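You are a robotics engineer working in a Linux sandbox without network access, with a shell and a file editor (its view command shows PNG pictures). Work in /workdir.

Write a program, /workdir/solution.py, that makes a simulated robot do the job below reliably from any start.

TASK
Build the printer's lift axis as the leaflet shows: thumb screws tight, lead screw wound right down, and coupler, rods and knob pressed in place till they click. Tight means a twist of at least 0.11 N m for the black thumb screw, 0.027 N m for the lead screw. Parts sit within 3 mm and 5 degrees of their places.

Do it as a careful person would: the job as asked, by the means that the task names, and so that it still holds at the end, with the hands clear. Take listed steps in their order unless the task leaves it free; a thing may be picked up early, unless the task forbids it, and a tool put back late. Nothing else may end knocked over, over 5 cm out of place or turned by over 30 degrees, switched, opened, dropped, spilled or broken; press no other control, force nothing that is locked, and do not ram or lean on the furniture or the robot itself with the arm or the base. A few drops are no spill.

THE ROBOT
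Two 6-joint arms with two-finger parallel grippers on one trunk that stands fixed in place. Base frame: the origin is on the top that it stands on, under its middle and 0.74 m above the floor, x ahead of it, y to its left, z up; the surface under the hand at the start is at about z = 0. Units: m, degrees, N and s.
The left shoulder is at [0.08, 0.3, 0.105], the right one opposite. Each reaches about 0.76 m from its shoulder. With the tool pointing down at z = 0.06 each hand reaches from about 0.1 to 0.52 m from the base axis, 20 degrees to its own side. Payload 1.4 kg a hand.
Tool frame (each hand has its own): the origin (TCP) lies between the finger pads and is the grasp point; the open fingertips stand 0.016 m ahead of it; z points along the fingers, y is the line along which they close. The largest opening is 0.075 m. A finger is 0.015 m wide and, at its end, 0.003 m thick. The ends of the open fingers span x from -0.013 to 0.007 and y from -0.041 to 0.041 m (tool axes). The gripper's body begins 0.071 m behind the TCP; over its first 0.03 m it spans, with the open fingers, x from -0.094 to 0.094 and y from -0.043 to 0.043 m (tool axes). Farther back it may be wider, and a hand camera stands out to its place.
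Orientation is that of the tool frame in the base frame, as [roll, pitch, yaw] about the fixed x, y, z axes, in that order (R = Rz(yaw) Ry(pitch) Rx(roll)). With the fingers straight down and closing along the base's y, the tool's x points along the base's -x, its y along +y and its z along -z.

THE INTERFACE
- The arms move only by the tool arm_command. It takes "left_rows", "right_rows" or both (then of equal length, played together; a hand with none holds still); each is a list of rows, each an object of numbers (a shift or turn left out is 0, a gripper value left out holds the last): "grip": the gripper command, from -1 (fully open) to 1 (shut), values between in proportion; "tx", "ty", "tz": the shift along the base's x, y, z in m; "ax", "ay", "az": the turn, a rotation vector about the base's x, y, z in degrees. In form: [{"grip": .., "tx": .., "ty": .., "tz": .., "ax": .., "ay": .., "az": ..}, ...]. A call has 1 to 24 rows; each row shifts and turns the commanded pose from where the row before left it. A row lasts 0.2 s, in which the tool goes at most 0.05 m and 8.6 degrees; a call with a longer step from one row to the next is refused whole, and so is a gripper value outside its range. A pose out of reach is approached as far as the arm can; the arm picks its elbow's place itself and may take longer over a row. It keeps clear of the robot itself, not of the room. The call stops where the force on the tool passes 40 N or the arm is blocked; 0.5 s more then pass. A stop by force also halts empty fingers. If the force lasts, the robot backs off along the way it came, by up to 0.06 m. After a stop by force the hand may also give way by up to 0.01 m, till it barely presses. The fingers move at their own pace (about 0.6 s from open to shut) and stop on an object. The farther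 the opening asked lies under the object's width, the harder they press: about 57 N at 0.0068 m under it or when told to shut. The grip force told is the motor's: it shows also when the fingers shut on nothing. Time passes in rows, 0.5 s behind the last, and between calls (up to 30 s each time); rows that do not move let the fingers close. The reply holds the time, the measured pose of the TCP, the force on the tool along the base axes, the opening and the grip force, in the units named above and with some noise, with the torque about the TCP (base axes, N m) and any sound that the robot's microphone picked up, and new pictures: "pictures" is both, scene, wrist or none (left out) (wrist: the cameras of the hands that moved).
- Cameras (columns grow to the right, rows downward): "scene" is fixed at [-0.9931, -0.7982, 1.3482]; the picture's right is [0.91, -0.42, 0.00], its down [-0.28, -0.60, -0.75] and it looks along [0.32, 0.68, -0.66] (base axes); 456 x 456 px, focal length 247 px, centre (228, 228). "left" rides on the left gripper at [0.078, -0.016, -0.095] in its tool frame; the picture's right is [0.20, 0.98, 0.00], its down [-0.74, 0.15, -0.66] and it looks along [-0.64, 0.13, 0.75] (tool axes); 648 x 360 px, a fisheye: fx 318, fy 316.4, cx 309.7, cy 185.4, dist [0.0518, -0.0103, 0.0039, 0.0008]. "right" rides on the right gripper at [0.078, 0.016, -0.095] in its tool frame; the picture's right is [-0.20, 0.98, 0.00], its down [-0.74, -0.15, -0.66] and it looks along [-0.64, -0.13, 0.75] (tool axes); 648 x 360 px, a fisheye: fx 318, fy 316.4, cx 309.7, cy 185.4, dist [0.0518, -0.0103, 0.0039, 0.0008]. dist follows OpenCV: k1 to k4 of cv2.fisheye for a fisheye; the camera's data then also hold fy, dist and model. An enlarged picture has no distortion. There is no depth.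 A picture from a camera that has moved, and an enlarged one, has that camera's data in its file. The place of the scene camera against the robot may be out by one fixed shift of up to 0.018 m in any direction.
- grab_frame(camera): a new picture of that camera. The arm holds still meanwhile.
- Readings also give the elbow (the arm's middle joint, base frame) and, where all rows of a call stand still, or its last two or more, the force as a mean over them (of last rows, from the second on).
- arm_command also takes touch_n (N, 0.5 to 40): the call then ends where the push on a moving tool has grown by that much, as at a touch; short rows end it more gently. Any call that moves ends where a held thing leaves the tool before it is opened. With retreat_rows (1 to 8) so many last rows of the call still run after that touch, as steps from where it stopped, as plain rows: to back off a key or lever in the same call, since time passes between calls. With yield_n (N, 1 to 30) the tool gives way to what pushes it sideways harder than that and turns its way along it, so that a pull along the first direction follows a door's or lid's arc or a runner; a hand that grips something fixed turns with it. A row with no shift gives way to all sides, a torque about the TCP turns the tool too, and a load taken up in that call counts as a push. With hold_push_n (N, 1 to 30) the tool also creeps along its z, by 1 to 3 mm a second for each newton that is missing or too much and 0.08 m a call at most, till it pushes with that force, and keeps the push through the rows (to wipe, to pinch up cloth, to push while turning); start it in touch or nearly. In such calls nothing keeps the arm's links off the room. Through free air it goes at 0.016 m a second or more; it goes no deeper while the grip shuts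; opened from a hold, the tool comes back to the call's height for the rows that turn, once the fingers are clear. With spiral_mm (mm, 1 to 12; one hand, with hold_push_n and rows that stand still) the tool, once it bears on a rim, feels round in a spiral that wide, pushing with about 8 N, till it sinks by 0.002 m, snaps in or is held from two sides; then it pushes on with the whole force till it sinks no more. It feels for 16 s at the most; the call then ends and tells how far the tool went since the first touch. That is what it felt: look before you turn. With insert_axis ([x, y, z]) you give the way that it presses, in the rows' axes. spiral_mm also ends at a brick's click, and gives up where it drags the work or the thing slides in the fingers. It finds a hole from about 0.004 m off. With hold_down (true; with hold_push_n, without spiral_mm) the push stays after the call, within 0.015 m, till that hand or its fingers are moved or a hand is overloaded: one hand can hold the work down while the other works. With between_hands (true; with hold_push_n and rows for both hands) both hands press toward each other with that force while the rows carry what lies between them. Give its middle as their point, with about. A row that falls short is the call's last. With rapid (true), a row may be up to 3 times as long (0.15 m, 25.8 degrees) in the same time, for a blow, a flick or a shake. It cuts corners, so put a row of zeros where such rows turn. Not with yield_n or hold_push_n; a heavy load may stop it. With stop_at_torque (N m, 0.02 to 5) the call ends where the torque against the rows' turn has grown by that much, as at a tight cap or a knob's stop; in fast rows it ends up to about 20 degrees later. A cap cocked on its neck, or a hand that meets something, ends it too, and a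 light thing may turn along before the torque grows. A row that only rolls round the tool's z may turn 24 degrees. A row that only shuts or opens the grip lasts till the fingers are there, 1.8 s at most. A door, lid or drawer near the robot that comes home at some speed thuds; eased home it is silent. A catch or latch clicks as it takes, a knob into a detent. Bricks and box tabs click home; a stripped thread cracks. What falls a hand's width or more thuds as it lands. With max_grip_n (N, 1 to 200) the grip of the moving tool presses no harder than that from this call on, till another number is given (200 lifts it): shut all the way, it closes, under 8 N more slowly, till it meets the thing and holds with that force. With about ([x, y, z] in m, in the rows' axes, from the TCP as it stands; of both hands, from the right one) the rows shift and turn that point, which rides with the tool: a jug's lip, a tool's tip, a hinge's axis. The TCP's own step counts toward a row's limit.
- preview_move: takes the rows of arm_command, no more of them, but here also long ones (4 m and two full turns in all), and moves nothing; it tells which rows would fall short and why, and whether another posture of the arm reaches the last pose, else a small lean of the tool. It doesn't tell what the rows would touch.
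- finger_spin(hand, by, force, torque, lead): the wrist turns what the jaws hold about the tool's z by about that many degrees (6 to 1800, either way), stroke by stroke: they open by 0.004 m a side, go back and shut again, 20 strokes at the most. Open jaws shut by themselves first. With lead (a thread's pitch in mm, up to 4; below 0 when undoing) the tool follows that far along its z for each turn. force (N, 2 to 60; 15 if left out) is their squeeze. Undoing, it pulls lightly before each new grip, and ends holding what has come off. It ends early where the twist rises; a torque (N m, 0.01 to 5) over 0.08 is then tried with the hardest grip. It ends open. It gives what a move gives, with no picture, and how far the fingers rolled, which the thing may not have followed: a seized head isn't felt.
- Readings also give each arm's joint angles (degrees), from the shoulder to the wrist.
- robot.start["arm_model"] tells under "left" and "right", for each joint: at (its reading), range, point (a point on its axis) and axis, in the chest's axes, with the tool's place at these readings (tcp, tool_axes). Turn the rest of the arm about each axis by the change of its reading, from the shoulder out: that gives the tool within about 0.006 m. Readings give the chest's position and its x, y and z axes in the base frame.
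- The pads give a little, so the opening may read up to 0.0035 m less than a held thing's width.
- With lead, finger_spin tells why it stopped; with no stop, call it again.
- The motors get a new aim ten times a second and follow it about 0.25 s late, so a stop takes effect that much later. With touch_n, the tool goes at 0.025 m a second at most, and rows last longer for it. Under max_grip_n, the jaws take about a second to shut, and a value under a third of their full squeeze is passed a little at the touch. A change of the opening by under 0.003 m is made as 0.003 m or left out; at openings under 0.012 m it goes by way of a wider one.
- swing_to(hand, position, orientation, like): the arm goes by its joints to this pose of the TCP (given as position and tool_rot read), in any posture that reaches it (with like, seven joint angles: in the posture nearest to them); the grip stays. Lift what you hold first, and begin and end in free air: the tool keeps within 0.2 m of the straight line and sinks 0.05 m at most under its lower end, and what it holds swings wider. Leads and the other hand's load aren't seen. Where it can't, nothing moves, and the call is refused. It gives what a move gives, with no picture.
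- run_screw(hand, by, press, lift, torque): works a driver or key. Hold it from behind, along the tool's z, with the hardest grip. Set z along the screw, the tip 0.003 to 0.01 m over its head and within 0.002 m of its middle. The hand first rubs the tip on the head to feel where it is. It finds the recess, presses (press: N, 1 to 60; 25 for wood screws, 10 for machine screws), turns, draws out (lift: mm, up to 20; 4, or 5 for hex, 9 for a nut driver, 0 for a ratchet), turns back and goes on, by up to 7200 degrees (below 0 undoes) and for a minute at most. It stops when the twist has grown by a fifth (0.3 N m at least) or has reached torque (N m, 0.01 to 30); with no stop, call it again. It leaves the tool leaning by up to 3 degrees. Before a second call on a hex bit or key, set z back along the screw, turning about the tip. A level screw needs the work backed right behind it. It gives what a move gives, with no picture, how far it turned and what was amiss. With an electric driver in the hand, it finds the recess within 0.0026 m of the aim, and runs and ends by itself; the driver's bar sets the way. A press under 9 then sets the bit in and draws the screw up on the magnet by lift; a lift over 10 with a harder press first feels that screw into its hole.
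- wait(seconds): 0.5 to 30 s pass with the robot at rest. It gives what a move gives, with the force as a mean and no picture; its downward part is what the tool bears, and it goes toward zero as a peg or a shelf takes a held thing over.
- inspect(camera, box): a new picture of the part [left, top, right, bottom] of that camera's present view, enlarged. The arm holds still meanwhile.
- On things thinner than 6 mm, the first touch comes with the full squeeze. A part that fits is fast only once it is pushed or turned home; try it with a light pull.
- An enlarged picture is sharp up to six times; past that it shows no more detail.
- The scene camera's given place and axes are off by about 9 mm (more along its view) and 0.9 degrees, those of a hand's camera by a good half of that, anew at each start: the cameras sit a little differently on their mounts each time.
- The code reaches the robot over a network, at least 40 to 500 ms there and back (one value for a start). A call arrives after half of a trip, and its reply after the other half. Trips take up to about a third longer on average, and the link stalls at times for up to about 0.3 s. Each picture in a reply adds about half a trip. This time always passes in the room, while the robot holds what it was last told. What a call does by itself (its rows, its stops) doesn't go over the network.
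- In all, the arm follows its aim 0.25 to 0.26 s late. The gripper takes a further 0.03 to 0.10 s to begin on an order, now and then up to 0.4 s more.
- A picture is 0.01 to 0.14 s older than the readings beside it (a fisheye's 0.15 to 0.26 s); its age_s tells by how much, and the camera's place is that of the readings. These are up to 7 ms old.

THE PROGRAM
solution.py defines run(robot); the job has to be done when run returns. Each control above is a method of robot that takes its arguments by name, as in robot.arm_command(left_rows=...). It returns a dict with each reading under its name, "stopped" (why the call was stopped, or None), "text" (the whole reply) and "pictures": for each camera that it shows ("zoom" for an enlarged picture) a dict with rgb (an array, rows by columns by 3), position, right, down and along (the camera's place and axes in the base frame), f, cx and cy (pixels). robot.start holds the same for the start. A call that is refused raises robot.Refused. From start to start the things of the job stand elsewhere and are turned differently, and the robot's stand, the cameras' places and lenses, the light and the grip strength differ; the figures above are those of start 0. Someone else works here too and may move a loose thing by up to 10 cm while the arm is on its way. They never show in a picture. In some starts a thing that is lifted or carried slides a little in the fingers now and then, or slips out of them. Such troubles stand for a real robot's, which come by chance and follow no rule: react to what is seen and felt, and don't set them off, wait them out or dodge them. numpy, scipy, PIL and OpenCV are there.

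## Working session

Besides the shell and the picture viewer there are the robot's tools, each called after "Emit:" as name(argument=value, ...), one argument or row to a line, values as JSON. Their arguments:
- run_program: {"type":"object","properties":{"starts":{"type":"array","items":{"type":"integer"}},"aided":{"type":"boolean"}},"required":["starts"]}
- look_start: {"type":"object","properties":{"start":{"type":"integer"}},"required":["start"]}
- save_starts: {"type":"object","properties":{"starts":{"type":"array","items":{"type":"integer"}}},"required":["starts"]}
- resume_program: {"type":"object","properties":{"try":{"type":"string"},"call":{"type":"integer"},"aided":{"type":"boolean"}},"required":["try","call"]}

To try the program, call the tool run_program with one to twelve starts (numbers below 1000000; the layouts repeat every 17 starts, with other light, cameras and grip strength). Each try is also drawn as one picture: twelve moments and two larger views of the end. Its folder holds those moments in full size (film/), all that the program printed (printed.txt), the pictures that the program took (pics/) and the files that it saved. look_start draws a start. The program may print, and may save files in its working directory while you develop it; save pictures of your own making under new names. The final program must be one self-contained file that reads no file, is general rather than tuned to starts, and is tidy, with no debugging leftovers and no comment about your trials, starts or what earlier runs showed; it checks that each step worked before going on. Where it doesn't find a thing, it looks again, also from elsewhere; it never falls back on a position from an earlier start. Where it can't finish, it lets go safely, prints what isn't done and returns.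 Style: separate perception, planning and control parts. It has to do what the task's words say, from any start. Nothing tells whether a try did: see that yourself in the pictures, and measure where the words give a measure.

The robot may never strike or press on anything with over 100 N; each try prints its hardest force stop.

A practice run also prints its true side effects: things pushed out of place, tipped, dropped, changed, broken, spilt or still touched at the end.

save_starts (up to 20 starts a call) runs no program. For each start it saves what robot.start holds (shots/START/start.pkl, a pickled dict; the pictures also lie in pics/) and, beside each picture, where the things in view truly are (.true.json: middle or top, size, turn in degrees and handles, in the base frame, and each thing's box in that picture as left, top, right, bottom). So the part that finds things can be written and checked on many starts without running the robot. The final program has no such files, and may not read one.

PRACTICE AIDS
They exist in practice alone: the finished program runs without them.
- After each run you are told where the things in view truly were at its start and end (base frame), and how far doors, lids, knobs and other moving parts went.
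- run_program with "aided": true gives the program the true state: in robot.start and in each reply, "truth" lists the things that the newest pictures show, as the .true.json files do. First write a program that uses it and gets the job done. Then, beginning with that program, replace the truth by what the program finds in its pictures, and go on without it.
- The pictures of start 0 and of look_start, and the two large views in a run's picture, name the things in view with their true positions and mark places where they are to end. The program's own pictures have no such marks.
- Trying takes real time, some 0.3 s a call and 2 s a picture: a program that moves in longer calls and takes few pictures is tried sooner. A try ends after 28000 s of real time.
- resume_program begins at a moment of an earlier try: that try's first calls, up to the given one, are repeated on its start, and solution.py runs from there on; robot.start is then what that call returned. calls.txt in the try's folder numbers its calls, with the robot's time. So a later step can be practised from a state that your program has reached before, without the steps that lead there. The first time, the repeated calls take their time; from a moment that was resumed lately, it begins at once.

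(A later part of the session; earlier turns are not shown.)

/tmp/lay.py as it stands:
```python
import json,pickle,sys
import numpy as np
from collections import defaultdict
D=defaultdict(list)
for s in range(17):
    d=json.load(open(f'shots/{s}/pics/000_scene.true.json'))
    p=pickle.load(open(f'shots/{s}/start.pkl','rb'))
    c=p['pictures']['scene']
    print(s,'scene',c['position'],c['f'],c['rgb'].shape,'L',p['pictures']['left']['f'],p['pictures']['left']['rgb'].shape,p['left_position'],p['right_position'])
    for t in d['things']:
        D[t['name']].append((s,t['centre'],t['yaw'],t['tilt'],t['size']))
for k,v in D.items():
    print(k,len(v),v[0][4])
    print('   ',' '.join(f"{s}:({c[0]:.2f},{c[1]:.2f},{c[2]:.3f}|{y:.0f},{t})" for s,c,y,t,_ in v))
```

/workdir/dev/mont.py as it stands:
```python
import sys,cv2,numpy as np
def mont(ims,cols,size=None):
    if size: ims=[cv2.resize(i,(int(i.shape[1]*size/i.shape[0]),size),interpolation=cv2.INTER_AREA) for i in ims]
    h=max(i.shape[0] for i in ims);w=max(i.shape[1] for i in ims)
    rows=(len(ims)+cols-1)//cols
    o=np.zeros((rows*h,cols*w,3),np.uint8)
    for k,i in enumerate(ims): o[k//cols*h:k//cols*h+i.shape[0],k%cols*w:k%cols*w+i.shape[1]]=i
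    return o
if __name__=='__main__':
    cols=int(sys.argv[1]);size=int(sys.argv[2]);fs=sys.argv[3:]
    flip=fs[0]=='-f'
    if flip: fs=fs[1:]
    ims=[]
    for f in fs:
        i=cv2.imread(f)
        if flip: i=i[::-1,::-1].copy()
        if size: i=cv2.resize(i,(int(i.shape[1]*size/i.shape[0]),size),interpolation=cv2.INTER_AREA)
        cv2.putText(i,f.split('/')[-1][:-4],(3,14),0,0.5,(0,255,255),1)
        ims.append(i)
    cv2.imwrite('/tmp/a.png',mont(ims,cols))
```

```bash
cd /workdir; cat dev/lib.py dev/exp.py dev/lg dev/ed.py dev/fv.py; cat solution.py; ls runs | tail -12; df -h /workdir | tail -1
```

```text
import glob as _g, os as _o, pickle, time, json, sys, resource, traceback
for _f in sorted(_g.glob('/workdir/dev/src/*.py')):
    exec(compile(open(_f).read(), _f, 'exec'))
np.set_printoptions(precision=4, suppress=True, linewidth=200)
from mont import mont
def load(n): return pickle.load(open(_g.glob('/workdir/runs/%s*/log.pkl'%n)[0],'rb'))
def cam_pose(p): return frame(Rotation.from_matrix(np.array([p['right'],p['down'],p['along']]).T).as_matrix(),p['position'])
def tool_pose(s,h): return frame(Rotation.from_euler('xyz',s[h+'_tool_rot'],degrees=True).as_matrix(),s[h+'_position'])
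def tint0(rgb):
    t=tones_of(cv2.blur(rgb,(5,5)))[::4,::4].reshape(-1,3)
    m=(t[:,0]>0.05)&(t[:,0]<0.45)&(t[:,1]<-0.25)&(t[:,1]>-0.8)&(t[:,2]>3.8)
    return np.median(t[m,:2],0) if m.sum()>50 else np.array([0.22,-0.45])
def draw(img,view,outline,T,col=(0,255,0),k=1):
    for p in view.project(apply(T,outline.points)):
        if np.abs(p).max()<5000: cv2.circle(img,(int(round(((p[0]+.5)*k-.5)*8)),int(round(((p[1]+.5)*k-.5)*8))),8,col,-1,cv2.LINE_AA,3)
    return img
def show(ims,cols,size=None,flip=True,name='/tmp/a.png'):
    cv2.imwrite(name,mont([np.ascontiguousarray(i[::-1,::-1,::-1] if flip else i[...,::-1]) for i in ims],cols,size))
class Tracer:
    """dev only: text log + pickled fits"""
    def __init__(s): s.f=None; s.n=0; s.link=None; s.calls=0; s.keep=True; s.quiet=(); s.seen=[]; s.note=lambda j:''
    def open(s): s.f=open('log.txt','w'); _o.makedirs('fits',exist_ok=True)
    def say(s,*a):
        if s.f: print('[%d %.0f]'%(s.calls,s.link.clock() if s.link else 0),*a,file=s.f,flush=True)
    def __call__(s,what,**k):
        if not s.f or what in s.quiet: return
        if what=='call':
            s.calls+=1;r=k['reply']
            s.last=r
            if 'truth' in r:
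                s.truth=r['truth']
                if s.truth: s.seen.append(s.truth)
            extra=[l for l in r.get('text','').splitlines() if not l.startswith(('clock','left_','right_','chest','left joints','right joints','stops so far','stopped in')) and k['control'] not in('inspect','grab_frame')]
            if extra or r.get('stopped'): s.say('  reply',k['control'],{a:b for a,b in k['arguments'].items() if 'rows' not in a},r.get('stopped'),extra)
        elif what=='settle':
            s.settles=getattr(s,'settles',[])+[k]
        elif what=='settled':
            if len(s.settles)>=5 and norm(s.settles[-1]['miss'])>1.0: s.say('SETTLE',[u['miss'].tolist() for u in s.settles],'dq',s.settles[-1]['dq'],'q',k['q'].round(),'F',k['F'])
            s.settles=[]
        elif what=='step':
            j=k['job'];s.link=j.link;s.say('STEP',k['title'],'cpu %.0f rss %d'%(time.process_time(),resource.getrusage(0).ru_maxrss/1e3),s.note(j))
            r=j.link.robot;j.link.robot=None;pickle.dump((j,s.calls),open('%04d.ck'%s.calls,'wb'));j.link.robot=r
        elif what=='mishap':
            e=k['error'];s.say('MISHAP',type(e).__name__,e,[f.name for f in traceback.extract_tb(e.__traceback__)][1:] if isinstance(e,Setback) else traceback.format_exc())
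        elif what=='survey': pickle.dump(dict(shots=k['shots'],b=s.link.belief.__dict__,truth=s.seen),open('log.pkl','wb'))
        elif what=='fit':
            f=k['fit'];d=to_twist(inverse(k['guess'])@f.pose)*[1e3,1e3,1e3,57.3,57.3,57.3]
            s.say('fit#%d'%s.n,k['hand'],k['name'],'sup %.2f n %d surprise %.1f'%(f.support,f.samples,k['surprise']),'' if k['good'] else 'BAD',d.round(1))
            if s.keep:
                v=k['view'];px=lambda T:v.project(apply(T,k['outline_at'](T).points))
                cv2.imwrite('fits/%d.jpg'%s.n,v.rgb[...,::-1],[cv2.IMWRITE_JPEG_QUALITY,97])
                pickle.dump(dict(name=k['name'],hand=k['hand'],guess=k['guess'],prior=k['prior'],pose=f.pose,info=f.information,sup=f.support,px=px(f.pose),px0=px(k['guess']),lens=(v.focal,v.centre,v.dist,v.table_tint),
                    around=[(n,inverse(s.link.belief.pose(camera_of(k['hand'])))@s.link.belief.pose(n)) for n in list(s.link.belief.local)+list(HANDS)],open={h:s.link.opening(h) for h in HANDS},cam=s.link.belief.pose(camera_of(k['hand'])),q=s.link.belief.reading[k['hand']],play=s.link.belief.play[k['hand']]),open('fits/%d.pkl'%s.n,'wb'))
            s.n+=1
        else: s.say(what,*['%s=%s'%(a,np.round(b,4) if isinstance(b,(np.ndarray,float)) else b) for a,b in k.items()])
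TRACE=Tracer()
def rundir(n): return sorted(_g.glob('/workdir/runs/%s*'%n))[0]
def getfit(run,i):
    d=rundir(run);f=pickle.load(open(f'{d}/fits/{i}.pkl','rb'));rgb=cv2.imread(f'{d}/fits/{i}.jpg')[...,::-1];fo,c,dist,tint=f['lens']
    f['view']=View(dict(rgb=rgb,f=fo[0],fy=fo[1],cx=c[0]+.5,cy=c[1]+.5,dist=dist,model='fisheye' if dist is not None else ''),tint);return f
def fit_around(f):
    others=[(shape_of(n),T) for n,T in f['around'] if n!=f['name'] and kind_of(n) in SHAPES and norm(T[:3,3]-f['pose'][:3,3])<0.2]
    return others,[(finger_bodies(f['open'][n]),T) for n,T in f['around'] if n in HANDS]
TRUE={'axis foot':'foot','lift motor':'motor','motor strap':'strap','black thumb screw':'screw','shaft coupler':'coupler','guide rod':'rod','stop sleeve':'sleeve','lift carriage':'carriage','brass bushing':'bushing','lead screw':'lead screw','top block':'top block','jog knob':'knob'}
"""dev helpers for aided experiments"""
from lib import *
class X_: pass
def setup(robot):
    TRACE.open();x=Job(robot);TRACE.link=x.link;TRACE.truth=robot.start.get('truth',[]);TRACE.seen.append(TRACE.truth);TRACE.note=note
    return x
def layout_truth(s):
    import glob;u=[]
    for f in sorted(glob.glob('/workdir/shots/%d/pics/*.true.json'%(s%17))):
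        d=json.load(open(f));d=d if isinstance(d,list) else d.get('things',d)
        u+=[t for t in d if not any(t['name']==v['name'] and norm(np.subtract(t['centre'],v['centre']))<0.005 for v in u)]
    return u
def all_truth():
    u=[]
    for d in TRACE.seen[::-1]:
        for k in set(t['name'] for t in d):
            have=[v for v in u if v['name']==k];most=2 if k in('black thumb screw','guide rod','stop sleeve','brass bushing','leaflet') else 1
            for t in d:
                if t['name']==k and sum(v['name']==k for v in u)<most and not any(norm(np.subtract(t['centre'],v['centre']))<0.02 for v in have): u.append(t)
    return u
def true_pose(t):
    k=TRUE[t['name']];T=on_table(*t['centre'][:2],t['yaw']+90*(k=='strap'),t['centre'][2])@turn(Y,t['tilt'])
    return T@shift(*-middle_of(k))
def from_truth(x,truth):
    b=x.belief;x.planner.clutter=[]
    for t in truth:
        if t['name'] in TRUE:
            k=TRUE[t['name']];n=k
            if k in('screw','rod','sleeve','bushing'): n=k+(' 2' if k+' 1' in b.local else ' 1')
            if k=='foot' and k in b.local: continue
            T=true_pose(t)
            if t['tilt']==0 and k not in('rod','lead screw','screw'): T[2,3]=0
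            b.put(n,'base',T,resting_doubts(n,T)[0]*6)
        elif t['name']=='leaflet': x.planner.clutter.append(Block(on_table(*t['centre'][:2],t['yaw'],t['centre'][2]),np.array(t['size'])/2))
        else: x.planner.clutter.append(Block(on_table(*t['centre'][:2],t['yaw'],t['centre'][2]),np.array(t['size'])/2))
    if not any(t['name']=='leaflet' for t in truth): x.planner.clutter.append(Block(shift(0.6,0.3,0.13),(0.1,0.45,0.135)))
    L=b.pose('lead screw');b.put('stand','base',on_table(L[0,3],L[1,3],90),spread([2,2,0.2],[0.1,0.1,0.5]))
def lift(x):
    for h in HANDS:
        a=x.arms[h];p=a.pose()[:3,3]
        a.glide(shift(p[0],p[1],0.14)@turn(Y,-3)@frame(a.pose()[:3,:3]),rest=0);a.glide(shift(p[0]-0.01,p[1],0.23)@turn(Y,-20)@frame(a.pose()[:3,:3]),pace=1,rest=0)
        a.glide(shift(min(p[0],0.26),p[1],0.23)@frame(a.pose()[:3,:3]),pace=1,rest=0)
def calibrate(x,h,n=7):
    b=x.belief;x.eyes.measure_fingers(h)
    F=b.pose('foot')[:3,3]+[0,0,0.02];sp=x.planner.space(h)
    P=viewing_poses(b.local[camera_of(h)],F,[0.2,0.26,0.32],[40,50,60,70,80],np.arange(0,360,10),[14],[-25,0,25]);q,g=sp.postures(P,6)
    ok=(g>=0.0299)&(P[:,2,3]>0.115)&(P[:,0,3]<0.33);q=q[ok];P=P[ok];w=np.array([1,1,1,1,1,0.6])
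    first=np.argmax(P[:,2,3]-0.001*np.linalg.norm(q-x.arms[h].joints(),axis=1));ch=[first]
    while len(ch)<n: ch.append(np.argmax(cdist(q*w,q[ch]*w).min(1)))
    order=[ch.pop(0)]
    while ch: order.append(ch.pop(int(np.argmin(cdist(q[[order[-1]]],q[ch])[0]))))
    for k,i in enumerate(order):
        x.hands.travel(h,q[i],0.028)
        if k==0:
            v=x.eyes.wide(h);T=b.relative(camera_of(h),'foot')[0]
            m=(likeness('teal',v.tones(cv2.blur(v.smooth,(3,3))))>0.5).astype(np.uint8);_,lab,stt,cen=cv2.connectedComponentsWithStats(m)
            c0=v.project(apply(T,[0,0,0.02]));j=1+np.argmax(stt[1:,4]/(100+np.linalg.norm(cen[1:]-c0,axis=1)))
            G=frame(Rotation.from_rotvec(np.cross(v.rays(c0),v.rays(cen[j]))).as_matrix())@T
            b.constrain(camera_of(h),'foot',G,np.linalg.inv(spread(6,10)))
        x.eyes.measure(h,'foot')
    report(x,h)
def report(x,h):
    b=x.belief;TRACE.say(h,'errors',b.errors[h].round(2).tolist(),'mount',b.local[camera_of(h)][:3,3].round(4),'sd',np.sqrt(np.diag(b.relative('base',h)[2])).round(4))
def truth_of(x,name):
    p=apply(x.belief.pose(name),middle_of(name));c=[t for t in TRACE.truth if TRUE.get(t['name'])==kind_of(name)]
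    if not c: return None
    t=min(c,key=lambda t:norm(t['centre']-p));return (t['centre'],t['yaw'],t['tilt'],'est',p.round(4).tolist(),round(yaw_of(x.belief.pose(name)),1),round(lean_of(x.belief.pose(name)),1))
def snap(x,h,name,tag):
    b=x.belief;T=b.relative(camera_of(h),name)[0];c=corners_of(shape_of(name));v=x.eyes.close(h,apply(T,c+0.012*np.sign(c-middle_of(name))))
    if v is not None: cv2.imwrite(tag+'.jpg',v.rgb[::-1,::-1,::-1])

def save(x,name):
    r=x.link.robot;x.link.robot=None;pickle.dump((x,TRACE.calls),open(name+'.ck','wb'));x.link.robot=r;TRACE.say('CHECKPOINT',name,TRACE.calls)
def restore(robot,run,name):
    TRACE.open();x,TRACE.calls=pickle.load(open(rundir(run)+'/'+name+'.ck','rb'));x.link.robot=robot;TRACE.note=note;TRACE.link=x.link;TRACE.truth=robot.start.get('truth',[])
    return x
def guarded(f):
    import traceback
    def run(robot):
        try: f(robot)
        except Exception: TRACE.say('CRASH',traceback.format_exc());print(traceback.format_exc()[-300:])
    return run
def steps(x,names):
    for n in names:
        for k in range(3):
            try:
                if n not in x.belief.local: raise Missing(n)
                h=x.belief.parent[n] if x.belief.parent[n] in HANDS else x.job.fetch(n);break
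            except Missing as e: TRACE.say('MISSING',e);x.job.finder.search(n)
            except Setback as e: TRACE.say('SETBACK',e)
        else: raise Setback('gave up')
        save(x,'held '+n)
        x.job.put(h,n,SEATS[n]);TRACE.say('truth',n,truth_of(x,n),truth_of(x,'foot'))
        save(x,n)
def note(j):
    """true misfits of the parts on the foot (newest truth)"""
    tr=all_truth();F=[t for t in tr if t['name']=='axis foot'];out=[]
    if not F or 'foot' not in j.belief.local: return ''
    F=F[0];T=on_table(*F['centre'][:2],F['yaw'])
    if abs(wrap(yaw_of(j.belief.pose('foot'))-F['yaw']))>90: T=T@turn(Z,180)
    for n in [n for n in SEATS if j.belief.parent.get(n)=='foot'][-2:]:
        p=apply(T@SEATS[n].pose,middle_of(n));c=[t for t in tr if TRUE.get(t['name'])==kind_of(n)]
        if c: t=min(c,key=lambda t:norm(t['centre']-p));out.append('%s %s/%d'%(n,((t['centre']-p)*1e3).round().astype(int).tolist(),t['tilt']))
    if len(j.steps)>1 and j.steps[0][0].startswith('turn the foot'): compare(j)
    return 'foot %s %d | '%(F['centre'][:2],F['yaw'])+' | '.join(out)
def compare(x):
    b=x.belief;tr=all_truth();out=[]
    for n in b.parts():
        p=apply(b.pose(n),middle_of(n));c=[t for t in tr if TRUE.get(t['name'])==kind_of(n)]
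        if c: t=min(c,key=lambda t:norm(t['centre']-p));out.append('%s %s %d/%d'%(n,((p-t['centre'])*1e3).round().astype(int).tolist(),lean_of(b.pose(n)),t['tilt']))
    TRACE.say('COMPARE',' | '.join(out),'ABSENT',[n for n in SEATS if n not in b.local])
#!/bin/bash
# lg RUN [from-regex] : log without good fits
f=$(ls -d /workdir/runs/$1* | head -1)/log.txt
awk -v r="${2:-.}" '$0~r{p=1} p' $f | grep -vE "^ +[~^]+$|^Traceback|^  File .*(exp|solution).py" | awk '!/fit#/ || /BAD/' | cut -c1-${W:-230}
def path(f): return '/workdir/dev/'+(f if '/' in f or not f[1]=='_' else 'src/'+f)+('' if f.endswith('.py') else '.py')
def sub(f,*pairs):
    p=path(f);s=open(p).read()
    for a,b in zip(pairs[::2],pairs[1::2]):
        assert s.count(a)==1,(s.count(a),a)
        s=s.replace(a,b)
    open(p,'w').write(s)
def cut(f,a,b,new):
    p=path(f);s=open(p).read()
    assert s.count(a)==1,(s.count(a),a)
    i=s.index(a);j=s.index(b,i+1) if b else len(s);open(p,'w').write(s[:i]+new+s[j:])
from lib import *
# python3 fv.py RUN cols size idx...  (-n: no overlay)
a=sys.argv[1:];plain='-n' in a
if plain: a.remove('-n')
run,cols,size=a[0],int(a[1]),int(a[2]);ims=[]
for i in a[3:]:
    f=getfit(run,i);im=f['view'].rgb.copy();k=size/max(im.shape[:2]);im=cv2.resize(im,None,fx=k,fy=k,interpolation=cv2.INTER_AREA)
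    if not plain:
      for key,c in(('px0',(255,0,255)),('px',(0,255,0))):
        for p in f[key]:
            if np.abs(p).max()<5000: cv2.circle(im,tuple(int(round(((x+.5)*k-.5)*8)) for x in p),6,c,-1,cv2.LINE_AA,3)
    im=np.ascontiguousarray(im[::-1,::-1]);cv2.putText(im,'%s %s %.2f'%(i,f['name'],f['sup']),(3,14),0,0.5,(255,255,0),1);ims.append(im)
show(ims,cols,None,False)
import sys; sys.path.insert(0,'/workdir/dev')
from exp import *
@guarded
def run(robot):
    x=setup(robot);x.run();TRACE.say('END',note(x))
028_start3
028_start5
028_start6
029_start3
030_start3
031_start3
032_start3
033_start16
034_start0
034_start16
034_start6
034_start7
/dev/vda        252G  7.5G   74G  10% /
```

View /workdir/start0/pics/000_scene.png

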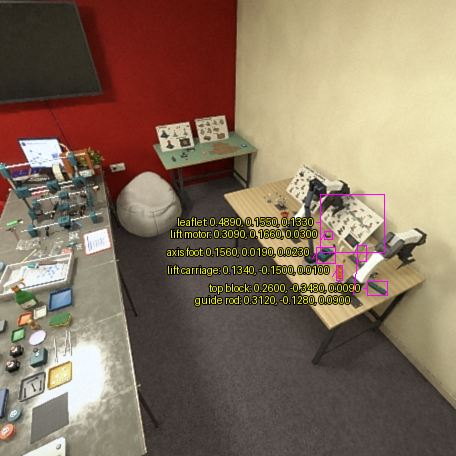

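```bash
cd /workdir; W=260 dev/lg 034_start0 | head -70; echo; ls runs/034_start0 | head -30
```

```text
[0 0] STEP find the parts cpu 0 rss 109 
[13 15] identify name=foot merits=[(0.86, 0, 13), (0.85, 0, 13), (0.11, 0, 179), (0.11, 0, 61)]
[75 121] identify name=knob merits=[(0.86, 0, 0), (0.72, 180, 180), (0.45, 90, 27), (0.45, 90, -154)]
[77 124] identify name=strap merits=[(0.87, 0, 3), (0.87, 0, 3), (0.86, 0, -177), (0.15, 0, 42)]
[80 128] identify name=motor merits=[(0.86, 0, 87), (0.86, 0, -3), (0.29, 0, 7)]
[82 134] identify name=bushing 2 merits=[(0.91, 0, 0), (0.54, 90, -118), (0.54, 90, -123), (0.53, 78, -122)]
[84 138] identify name=sleeve 2 merits=[(0.84, 0, 0), (0.26, 90, 104), (0.23, 90, -76), (0.2, 90, 104)]
[87 143] identify name=coupler merits=[(0.86, 90, 62), (0.86, 90, -118), (0.82, 90, 59), (0.82, 90, -121)]
[90 147] bore narrow=0.22888105 wide=0.51341903 angle=25.7262
[96 162] identify name=sleeve 1 merits=[(0.82, 0, 0), (0.21, 90, 65), (0.21, 90, -115), (0.2, 90, 53)]
[100 167] identify name=bushing 1 merits=[(0.9, 0, 0), (0.47, 90, 44), (0.46, 78, 42), (0.45, 90, 51)]
[102 170] identify name=carriage merits=[(0.82, 0, 1), (0.82, 0, 1), (0.82, 0, -179), (0.2, 0, 154)]
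[104 174] identify name=stand merits=[(0.81, 0, 0), (0.29, 0, 2), (0.27, 0, 176), (0.12, 0, 52)]
[109 183] identify name=top block merits=[(0.07, 0, 92), (0.06, 0, 127), (0.06, 0, 3), (0.03, 0, 26)]
[109 183] fit#29 right top block sup 0.07 n 205 surprise 1.0 BAD [-5.2 -2.4  0.1 -0.   0.   0. ]
[112 189] identify name=top block merits=[(0.06, 0, 120), (0.04, 0, 108), (0.03, 0, 152), (0.03, 0, 33)]
[112 189] fit#30 right top block sup 0.06 n 223 surprise 1.9 BAD [-9.5  6.5  0.1  0.   0.  -0.7]
[114 191] identify name=top block merits=[(0.02, 0, 63), (0.01, 0, 76), (0.0, 0, 146), (0.0, 0, 118)]
[114 191] fit#31 right top block sup 0.01 n 219 surprise 2.4 BAD [-13.3  -1.6   0.3   0.    0.1   5. ]
[118 199] identify name=top block merits=[(0.04, 0, 58), (0.01, 0, 35), (0.0, 0, 150), (0.0, 0, 119)]
[118 199] fit#32 right top block sup 0.03 n 201 surprise 1.9 BAD [-10.    2.2   0.2   0.    0.   -2.2]
[122 208] orient merits=[[(0.8, 123), (0.75, 159)], [(0.1, 91), (0.0, 157)]]
[122 208] fit#37 right screw 1 sup 0.15 n 101 surprise 1.9 BAD [-0.1 -0.3  0.9  1.1 -0.2  0. ]
[122 208] fit#38 right screw 2 sup 0.28 n 102 surprise 2.0 BAD [-0.2 -0.3  1.   1.  -0.5  0. ]
[125 214] identify name=screw 1 merits=[(0.88, 90, 129), (0.87, 90, 130), (0.73, 75, 142), (0.69, 75, 132)]
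[128 223] identify name=screw 2 merits=[(0.59, 75, 173), (0.55, 75, 154), (0.52, 75, -163), (0.48, 75, 40)]
[131 231] identify name=top block merits=[(0.06, 0, 93), (0.04, 0, 115), (0.04, 0, 20), (0.02, 0, 159)]
[131 231] fit#41 right top block sup 0.06 n 198 surprise 1.3 BAD [-6.8 -2.1  0.  -0.   0.   0. ]
[134 236] identify name=top block merits=[(0.06, 0, 120), (0.04, 0, 34), (0.03, 0, 152), (0.03, 0, 111)]
[134 236] fit#42 right top block sup 0.06 n 223 surprise 2.0 BAD [-9.7  6.3  0.1  0.   0.  -0.1]
[136 238] identify name=top block merits=[(0.02, 0, 59), (0.01, 0, 78), (0.01, 0, 22), (0.0, 0, 145)]
[136 238] fit#43 right top block sup 0.02 n 220 surprise 1.4 BAD [-7.4 -1.7  0.2 -0.   0.   1.7]
[140 246] identify name=top block merits=[(0.03, 0, 58), (0.01, 0, 37), (0.0, 0, 148), (0.0, 0, 115)]
[140 246] fit#44 right top block sup 0.04 n 201 surprise 1.0 BAD [-5.5 -0.1  0.  -0.   0.  -1.6]
[180 315] identify name=top block merits=[(0.52, 0, 0), (0.52, 0, -180), (0.22, 0, 13), (0.17, 0, 83)]
[180 315] COMPARE foot [-2, 0, 1] 0/0 | carriage [-2, 1, 0] 0/0 | strap [-2, -1, 0] 0/0 | motor [-1, -2, 0] 0/0 | knob [-2, -3, 0] 0/0 | coupler [-4, -1, 0] 89/90 | bushing 1 [-1, 0, 0] 0/0 | bushing 2 [-2, -2, 0] 0/0 | sleeve 1 [-3, 0, 0] 0/0 | sleeve 2 [-1, 
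[180 315] STEP turn the foot into reach cpu 34 rss 485 foot [0.156, 0.019] -165 | 
[180 315] site site=(array([ 0.169, -0.007]), 36) move=1.9665
[189 331] gripped name=foot w=0.0538 miss=[-0.1  0.3  0.2]
[203 347] SETTLE [[4.9, 4.0, -1.7], [3.7, 4.1, -2.8], [3.1, 4.1, -2.6], [3.2, 3.9, -2.4], [2.4, 2.5, -2.4], [2.4, 3.1, -2.7], [2.7, 2.9, -2.8], [2.1, 3.2, -2.6], [3.0, 2.9, -2.7], [2.6, 2.6, -2.6]] dq [-0.02  0.06  0.2  -0.09 -1.05 -0.07] q [-59.  11. 112.  53
[205 350] lowered name=foot height=-0.2906 floor=0.0 F=[ 1.1  1.2 -1.5]
[212 366] STEP fit the motor cpu 38 rss 485 foot [0.172, -0.003] -143 | 
[212 366] move name=motor hand=left cost=0.6029 tilt=0.0 pinch=[0.   0.   0.03] relay=False
[227 384] SETTLE [[-0.8, -1.2, 0.2], [-0.9, 1.1, -0.6], [-0.5, -1.8, -0.6], [-0.4, 1.2, -0.2], [0.4, -2.1, -0.5], [1.0, 0.9, -0.2], [-2.2, -0.1, -0.2], [-0.3, 1.0, 0.1]] dq [ 0.09 -0.01  0.01  0.2  -0.03  0.29] q [-40.   7. 117.  53.  -3.  70.] F [-1.2  0.3 -0
[228 386] gripped name=motor w=0.0417 miss=[0.2 0.8 0.2]
[233 395]   reply arm_command {} stopped in row 3 (left hand): the held thing left the tool; the commanded pose is now the measured one []
[233 396] MISHAP Setback the left arm stopped: stopped in row 3 (left hand): the held thing left the tool; the commanded pose is now the measured one ['fit', 'put', 'arrive', 'approach', 'travel', 'follow']
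[240 404] fit#52 left motor sup 0.04 n 402 surprise 0.8 BAD [ 0.8  0.2  0.1 -0.   0.3  0.1]
[241 404] hunt name=motor merit=0.1195 change=[10.3  0.8 -0.  -0.1  2.   9.4]
[241 404] fit#53 left motor sup 0.12 n 433 surprise 0.2 BAD [0.  0.  0.1 0.1 0.1 0.4]
[241 404] hunt name=motor merit=0.1121 change=[22.7 -5.8  1.1 -0.2 -0.8 -4.6]
[241 404] fit#54 left motor sup 0.11 n 389 surprise 0.7 BAD [ 1.2 -1.9  0.2 -0.1  0.  -0.5]
[241 404] hunt name=motor merit=0.1116 change=[11.2  0.8 -0.2  0.   1.5  8.5]
[241 404] fit#55 left motor sup 0.12 n 432 surprise 0.5 BAD [-0.6  0.2 -0.   0.1  0.5  1.2]
[243 410] fit#56 left motor sup 0.15 n 370 surprise 1.8 BAD [-2.2 -2.  -0.  -0.1  0.5  0. ]
[244 410] hunt name=motor merit=0.2471 change=[-7.8 -6.6  0.9  0.3  1.8  8.8]
[244 410] fit#57 left motor sup 0.28 n 370 surprise 1.6 BAD [-1.  -0.1 -0.2  0.2  1.6  4. ]
[244 410] hunt name=motor merit=0.2464 change=[-7.2 -6.1  0.7  0.1  1.5  6.8]
[244 410] fit#58 left motor sup 0.26 n 367 surprise 1.2 BAD [-0.7 -0.1 -0.1  0.3  0.9  2.4]
[244 410] hunt name=motor merit=0.2442 change=[-8.7 -4.7  0.4  0.   2.6  9.6]
[244 410] fit#59 left motor sup 0.29 n 370 surprise 1.3 BAD [-0.6 -1.8 -0.1  0.1  0.8  2.8]
[255 434] identify name=motor merits=[(0.18, 0, 0), (0.16, 0, 43), (0.12, 0, 50)]
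[255 434] fit#60 right motor sup 0.23 n 218 surprise 1.0 BAD [ 1.4 -3.9  0.1  0.  -0.  -4.5]
[258 439] identify name=motor merits=[(0.18, 0, 76), (0.18, 0, -14), (0.1, 0, 24)]
[258 439] fit#61 right motor sup 0.20 n 440 surprise 1.4 BAD [-1.5 -7.3  0.1 -0.   0.  -0. ]
[262 448] identify name=motor merits=[(0.1, 0, -2), (0.09, 0, 65), (0.09, 0, 28)]
[262 448] fit#62 left motor sup 0.12 n 405 surprise 1.7 BAD [ 3.3  8.2 -0.1  0.  -0.  -2.7]
[264 452] identify name=motor merits=[(0.1, 0, 67), (0.06, 0, 28), (0.04, 0, -26)]
[264 452] fit#63 left motor sup 0.09 n 381 surprise 1.5 BAD [ 6.4  4.3  0.   0.  -0.   0.1]
[266 454] identify name=motor merits=[(0.06, 0, 54), (0.05, 0, 54), (0.02, 0, -24)]

0000.ck
0180.ck
0212.ck
calls.txt
film
film.png
fits
log.pkl
log.txt
pics
printed.txt
solution.py
```

```bash
cd /workdir; cat dev/lay.py; W=220 dev/lg 034_start7 "STEP turn" | head -90
```

```text
from lib import *
COL={'axis foot':(128,128,0),'lift motor':(60,60,60),'stop sleeve':(200,200,200),'brass bushing':(0,200,230),'lift carriage':(0,100,255),'top block':(160,140,0),'black thumb screw':(0,0,0),'guide rod':(255,0,255),'lead screw':(180,0,180),'shaft coupler':(255,80,0),'jog knob':(0,0,220),'motor strap':(80,150,255),'leaflet':(150,150,150)}
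def things(st):
    o=[]
    for f in sorted(_g.glob(f'/workdir/shots/{st}/pics/*.true.json')) if 0 else sorted(__import__('glob').glob(f'/workdir/shots/{st}/pics/*.true.json')):
        for t in json.load(open(f))['things']:
            if not any(t['name']==u['name'] and t['centre']==u['centre'] for u in o): o.append(t)
    return o
if __name__=='__main__':
  ims=[];names=set()
  for st in range(17):
    im=np.full((260,440,3),245,np.uint8);k=380
    P=lambda x,y:(int(220-y*k),int(245-x*k))
    for y in(0.3,-0.3):
        cv2.circle(im,P(0.06,y),18,(0,160,0),1);cv2.circle(im,P(0.06,y),int(0.3*k),(180,230,180),1)
    for t in things(st):
        names.add((t['name'],tuple(t['size'])))
        T=on_table(*t['centre'][:2],t['yaw']);a,b=t['size'][0]/2,t['size'][1]/2
        pts=np.array([P(*p[:2]) for p in apply(T,[[a,b,0],[-a,b,0],[-a,-b,0],[a,-b,0]])])
        if t['name'] in COL and t['name']!='leaflet': cv2.fillPoly(im,[pts],COL[t['name']])
        else: cv2.polylines(im,[pts],True,COL.get(t['name'],(0,0,255)),1)
    cv2.putText(im,str(st),(3,14),0,0.5,(0,0,0),1);im[-1]=0;im[:,-1]=0
    ims.append(im)
  cv2.imwrite('/tmp/a.png',mont(ims,4));print(sorted(names))
[119 211] STEP turn the foot into reach cpu 28 rss 479 foot [0.175, -0.089] -66 | 
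[119 211] site site=False move=False
[119 211] STEP fit the motor cpu 28 rss 479 foot [0.175, -0.089] -66 | 
[119 211] move name=motor hand=right cost=1.0424 tilt=0.0 pinch=[0.   0.   0.03] relay=False
[127 226] gripped name=motor w=0.0418 miss=[ 0.2  0.1 -1.2]
[139 245] enter name=motor attempt=0 miss=0.3143 past=5.7848 F=[ 0.8 -0.7 -2.2]
[141 248] lowered name=motor height=0.4589 floor=0.0 F=[0.8 0.5 0.5]
[145 251] check name=motor seen=True off=[0.1046 0.2256 0.351 ] angle=0.3957
[145 251] STEP fit the strap cpu 29 rss 479 foot [0.175, -0.089] -66 | motor [0, 0, 0]/0
[145 251] move name=strap hand=right cost=1.3535 tilt=10.0 pinch=[0.     0.     0.0094] relay=False
[155 269] gripped name=strap w=0.033 miss=[1.1 0.5 0.8]
[169 287] enter name=strap attempt=0 miss=0.2096 past=6.1134 F=[-0.3 -0.4  0.9]
[172 291] enter name=strap attempt=0 miss=0.0992 past=2.1853 F=[ 1.  -0.7  6.7]
[174 294] lowered name=strap height=-0.056 floor=0.0 F=[ 0.1 -0.6  3.5]
[178 297] check name=strap seen=True off=[0.2842 0.1061 0.1437] angle=0.8154
[178 297] STEP fit the screw 1 cpu 31 rss 479 foot [0.175, -0.089] -66 | motor [0, 0, 0]/0 | strap [0, 0, 0]/0
[178 297] move name=screw 1 hand=right cost=9.4336 tilt=90.0 pinch=[-0.002  -0.0003  0.016 ] relay=[0.404, 0.019, 0.008]
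[186 318] gripped name=screw 1 w=0.0309 miss=[-0.4  1.1 -0.5]
[197 338] lowered name=screw 1 height=-0.4736 floor=0.0 F=[-0.6  0.1  1.7]
[199 341] move name=screw 1 hand=right cost=6.049 tilt=44.0 pinch=[0.0024 0.     0.0295] relay=False
[208 354] gripped name=screw 1 w=0.0155 miss=[ 0.1 -0.7  0.6]
[224 372] enter name=screw 1 attempt=0 miss=0.2696 past=5.614 F=[0.6 0.1 0.6]
[226 375] lowered name=screw 1 height=5.6899 floor=5.3 F=[ 4.1 -6.4  6.2]
[230 378] check name=screw 1 seen=True off=[0.049  0.3981 5.773 ] angle=0.1941
[230 378] STEP fit the screw 2 cpu 40 rss 479 foot [0.175, -0.089] -66 | strap [0, 0, 0]/0 | screw 1 [-1, 0, 5]/0
[230 378] move name=screw 2 hand=left cost=4.5752 tilt=38.0 pinch=[0.0012 0.     0.0286] relay=False
[238 390] gripped name=screw 2 w=0.0187 miss=[ 0.3 -0.4 -0.8]
[249 405] fit#78 left screw 2 sup 0.01 n 26 surprise 1.1 BAD [ 0.6 -0.1 -0.3  0.   0.4  0. ]
[250 405] fit#79 right screw 2 sup 0.36 n 113 surprise 1.1 BAD [-0.1 -0.2  1.4 -0.  -0.5  0. ]
[252 405] hunt name=screw 2 merit=0.3778 change=[-2.9  1.8  6.2  1.7  7.3 -0.9]
[252 405] fit#80 right screw 2 sup 0.39 n 118 surprise 1.1 BAD [ 1.   0.4 -0.1 -0.1  1.  -0. ]
[252 405] fit#81 left screw 2 sup 0.25 n 44 surprise 1.1 BAD [ 1.8 -0.4 -0.1  0.1 -1.8  0. ]
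[252 405] hunt name=screw 2 merit=0.3756 change=[-8.8 -0.1  2.3 -0.  15.   0.4]
[252 405] fit#82 right screw 2 sup 0.40 n 127 surprise 1.1 BAD [-2.8 -0.1 -0.1 -0.1  1.6  0. ]
[252 405] fit#83 left screw 2 sup 0.19 n 46 surprise 1.7 BAD [ 5.1 -0.2  0.4  0.  -5.5  0. ]
[252 405] hunt name=screw 2 merit=0.3393 change=[3.3 0.  1.4 0.1 5.5 0.4]
[252 405] fit#84 right screw 2 sup 0.37 n 110 surprise 0.4 BAD [-0.4 -0.1  0.  -0.1 -0.4 -0. ]
[252 405] fit#85 left screw 2 sup 0.27 n 41 surprise 2.5 BAD [-4.   0.5  2.4 -0.1 -1.1 -0. ]
[255 412] enter name=screw 2 attempt=0 miss=0.4493 past=4.0872 F=[-0.7 -0.5  0.5]
[257 416] lowered name=screw 2 height=5.3569 floor=5.3 F=[ 0.  -0.5 -0.1]
[260 419] fit#86 left screw 2 sup 0.35 n 94 surprise 1.1 BAD [ 0.1  0.8  0.2  0.1 -0.  -0. ]
[261 419] check name=screw 2 seen=True off=[0.638  0.021  4.5758] angle=0.573
[261 419] STEP run screw 1 in cpu 42 rss 479 foot [0.175, -0.089] -66 | screw 1 [-1, 0, 5]/0 | screw 2 [-57, -26, 5]/0
[269 438] fit#89 left foot sup 0.22 n 299 surprise 1.2 BAD [ 0.5 -1.2 -0.2 -0.1  0.   0. ]
[271 438] fit#91 left screw 1 sup 0.32 n 112 surprise 2.2 BAD [-0.1  2.1 -1.2  0.2  0.   0.1]
[275 447] stroke name=screw 1 height=5.4855 turned=49.889 twist=0.04 F=[-1.7 -1.2  0.2] miss=[ 0.2 -0.   0.1]
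[281 457] stroke name=screw 1 height=5.375 turned=49.7085 twist=0.0 F=[ 0.2 -2.4 -1.2] miss=[0.1 0.2 0.1]
[286 462] fit#93 left foot sup 0.22 n 302 surprise 0.5 BAD [ 0.3 -0.  -0.3 -0.  -0.  -0.1]
[288 462] fit#95 left screw 1 sup 0.08 n 51 surprise 0.7 BAD [ 0.5  0.4  0.6 -0.  -0.1  0.1]
[292 470] stroke name=screw 1 height=4.6207 turned=50.0027 twist=0.04 F=[-1.4 -1.8  0.2] miss=[0.4 0.  0.9]
[297 479] stroke name=screw 1 height=4.5096 turned=49.9785 twist=0.05 F=[-0.2 -2.1 -2.5] miss=[-0.  -0.2  0.3]
[302 488] stroke name=screw 1 height=4.399 turned=49.7816 twist=0.07 F=[-1.3 -2.4 -1.6] miss=[-0.   0.8 -0.2]
[307 493] fit#97 left foot sup 0.23 n 299 surprise 1.3 BAD [ 0.6 -1.2 -0.6 -0.1 -0.1  0. ]
[309 493] fit#99 left screw 1 sup 0.17 n 62 surprise 1.7 BAD [-0.3 -1.8  0.3 -0.1  0.  -0.1]
[314 502] stroke name=screw 1 height=4.1363 turned=50.0889 twist=0.0 F=[-1.1 -1.1 -0.2] miss=[-0.2  1.3  1.6]
[319 511] stroke name=screw 1 height=4.0261 turned=49.5629 twist=0.0 F=[-1.5 -2.5  0.2] miss=[ 0.3 -0.1  0.2]
[324 521] stroke name=screw 1 height=3.9151 turned=49.98 twist=0.02 F=[-1.6 -1.2 -1. ] miss=[0.2 0.1 0.2]
[329 526] fit#101 left foot sup 0.24 n 299 surprise 1.2 BAD [ 0.7 -0.8 -0.7 -0.1 -0.1 -0. ]
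[331 526] fit#103 left screw 1 sup 0.14 n 60 surprise 2.1 BAD [-0.8 -2.3 -0.3 -0.1  0.1 -0.2]
[334 533] stroke name=screw 1 height=3.9443 turned=50.0808 twist=0.04 F=[-2.  -1.4 -0.1] miss=[-0.3  0.   0.1]
[339 542] stroke name=screw 1 height=3.8348 turned=49.282 twist=0.02 F=[ 0.  -1.8  0. ] miss=[ 0.1 -0.4  0.3]
[344 552] stroke name=screw 1 height=3.7241 turned=49.7869 twist=0.04 F=[-2.1 -1.9 -0.6] miss=[-0.2 -0.4 -0.2]
[349 557] fit#105 left foot sup 0.23 n 301 surprise 1.7 BAD [ 1.  -1.3 -1.1 -0.1 -0.1  0. ]
[351 557] fit#107 left screw 1 sup 0.16 n 64 surprise 0.7 BAD [-0.2 -0.7 -0.  -0.   0.  -0.1]
[354 564] stroke name=screw 1 height=3.6355 turned=50.0902 twist=0.04 F=[-1.4 -0.5  0. ] miss=[ 0.  -0.   0.1]
[361 575] stroke name=screw 1 height=3.5252 turned=49.6385 twist=-0.03 F=[-0.5 -1.3 -0.2] miss=[ 0.2 -0.4 -0.6]
[368 585] stroke name=screw 1 height=3.4143 turned=50.0056 twist=0.03 F=[-1.  -2.4  0.7] miss=[-0.2 -0.9  0.6]
[373 591] fit#109 left foot sup 0.23 n 301 surprise 1.5 BAD [ 0.9 -0.8 -1.  -0.1 -0.1 -0. ]
[375 591] fit#111 left screw 1 sup 0.18 n 64 surprise 0.7 BAD [-0.3 -0.8 -0.1 -0.   0.  -0.1]
[377 597] stroke name=screw 1 height=3.2296 turned=49.7776 twist=0.06 F=[-1.5 -0.8 -1.3] miss=[-0.  -0.3  0.1]
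[383 607] stroke name=screw 1 height=3.1192 turned=49.676 twist=0.04 F=[-0.2 -2.2  0.8] miss=[ 0.2 -0.6 -0.2]
[388 617] stroke name=screw 1 height=3.0079 turned=50.0806 twist=0.04 F=[-1.1 -1.2 -0.4] miss=[-0.4  0.7 -0.1]
[393 622] fit#113 left foot sup 0.23 n 301 surprise 1.3 BAD [ 0.9 -0.5 -1.  -0.1 -0.1 -0. ]
[395 622] fit#115 left screw 1 sup 0.18 n 62 surprise 1.4 BAD [-0.5 -1.6  0.  -0.1  0.1 -0.1]
[397 628] stroke name=screw 1 height=2.8539 turned=49.575 twist=0.01 F=[-1.2 -0.9  0.7] miss=[-0.4 -0.3 -0.4]
[402 638] stroke name=screw 1 height=2.7435 turned=49.6837 twist=0.01 F=[-0.1 -1.6 -0.9] miss=[-0.4 -1.2  0.3]
[407 648] stroke name=screw 1 height=2.6329 turned=49.7863 twist=0.02 F=[-2.  -2.1 -0.7] miss=[-0.  -0.4  0.4]
[412 653] fit#117 left foot sup 0.23 n 301 surprise 1.4 BAD [ 0.9 -0.7 -1.  -0.1 -0.1 -0. ]
[414 653] fit#119 left screw 1 sup 0.16 n 62 surprise 0.1 BAD [ 0.1  0.1  0.1 -0.  -0.   0. ]
[417 659] stroke name=screw 1 height=2.5653 turned=49.1033 twist=0.0 F=[-0.7  0.8 -0.1] miss=[ 0.   1.2 -0.7]
[424 670] stroke name=screw 1 height=2.454 turned=50.0804 twist=0.03 F=[-1.3 -1.8  0.1] miss=[ 0.2 -0.  -0.3]
[429 680] stroke name=screw 1 height=2.3441 turned=49.4827 twist=0.02 F=[-0.3  0.5 -1.2] miss=[ 0.1 -0.   0.3]
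[434 684] fit#121 left foot sup 0.23 n 303 surprise 2.0 BAD [ 1.  -1.8 -0.9 -0.2 -0.1  0.1]
[436 684] fit#123 left screw 1 sup 0.21 n 44 surprise 1.0 BAD [-0.2 -1.   0.2 -0.1  0.  -0.1]
[439 691] stroke name=screw 1 height=2.0786 turned=49.8836 twist=0.01 F=[-1.  -1.1  0.6] miss=[-0.2  0.9  1.1]
[444 702] stroke name=screw 1 height=1.9689 turned=49.3847 twist=0.07 F=[-1.7 -0.7 -2.1] miss=[ 0.1  0.1 -0.2]
[449 711] stroke name=screw 1 height=1.858 turned=49.8917 twist=0.04 F=[-2.1 -2.7  0. ] miss=[-0.   0.1  0.5]
[454 716] fit#125 left foot sup 0.23 n 301 surprise 1.9 BAD [ 1.2 -1.2 -1.3 -0.1 -0.1  0. ]
[456 716] fit#127 left screw 1 sup 0.17 n 57 surprise 2.0 BAD [-0.4 -2.2  0.3 -0.1  0.  -0.1]
[460 724] stroke name=screw 1 height=1.8111 turned=50.0269 twist=0.05 F=[-0.6 -2.6  0. ] miss=[ 0.2 -0.4 -0.3]
```

```bash
cd /workdir/dev; python3 lay.py
```

```text
[('axis foot', (0.15, 0.086, 0.045)), ('black thumb screw', (0.017, 0.017, 0.032)), ('brass bushing', (0.021, 0.021, 0.024)), ('filament drive wheel', (0.02, 0.02, 0.017)), ('gearbox cover', (0.075, 0.07, 0.014)), ('guide rod', (0.01, 0.01, 0.17)), ('jog knob', (0.026, 0.026, 0.017)), ('lead screw', (0.008, 0.008, 0.135)), ('leaflet', (0.42, 0.193, 0.265)), ('lift carriage', (0.116, 0.034, 0.02)), ('lift motor', (0.042, 0.042, 0.06)), ('motor strap', (0.034, 0.078, 0.008)), ('output bearing', (0.022, 0.022, 0.007)), ('output carrier', (0.039, 0.039, 0.036)), ('ring gear', (0.075, 0.07, 0.029)), ('shaft coupler', (0.019, 0.019, 0.025)), ('stop sleeve', (0.02, 0.02, 0.06)), ('top block', (0.116, 0.034, 0.018))]
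```

View /tmp/a.png

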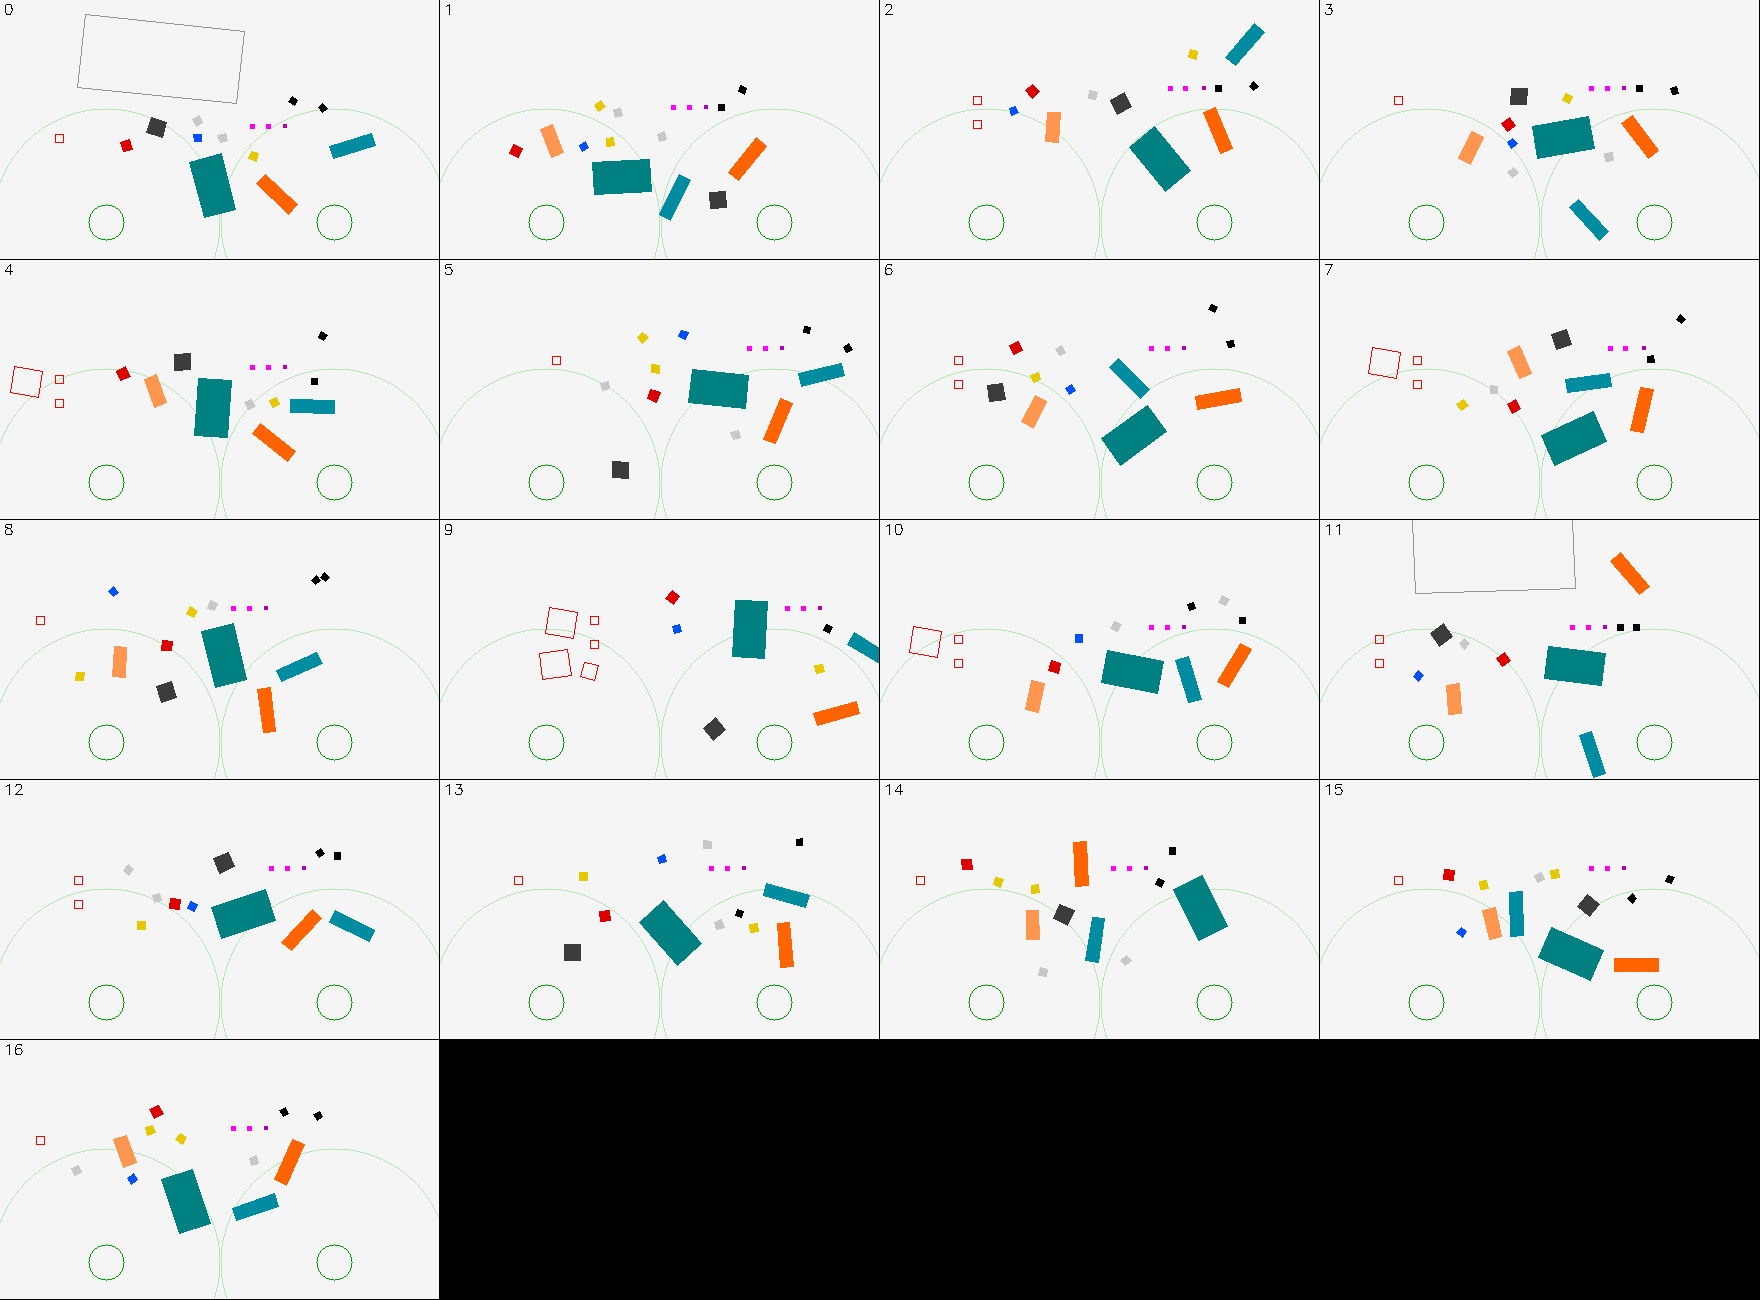

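```bash
cd /workdir; sed -n 226,236p runs/034_start0/calls.txt | cut -c1-600; ls runs/034_start0/film; grep -l "left the tool" runs/*/log.txt; tail -c 1500 runs/034_start0/printed.txt
```

```text
226 383.6 s arm_command
227 384.5 s arm_command
228 386.0 s arm_command
229 387.4 s arm_command
230 389.6 s arm_command
231 391.3 s arm_command
232 394.9 s arm_command
233 396.2 s arm_command
234 397.0 s swing_to
235 398.6 s wait
236 399.7 s arm_command
00_0s.png
01_38s.png
02_82s.png
03_143s.png
04_204s.png
05_292s.png
06_410s.png
07_571s.png
08_752s.png
09_930s.png
10_1091s.png
11_1259s.png
runs/025_start4/log.txt
runs/034_start0/log.txt
Stopped, as the motor is not to be found. Not done: fit the motor, fit the strap, fit the screw 1, fit the screw 2, run screw 1 in, tighten screw 2, tighten screw 1, fit the coupler, fit the rod 1, fit the rod 2, fit the sleeve 1, fit the sleeve 2, fit the carriage, fit the bushing 1, fit the bushing 2, fit the lead screw, wind the lead screw down, fit the top block, fit the knob
```

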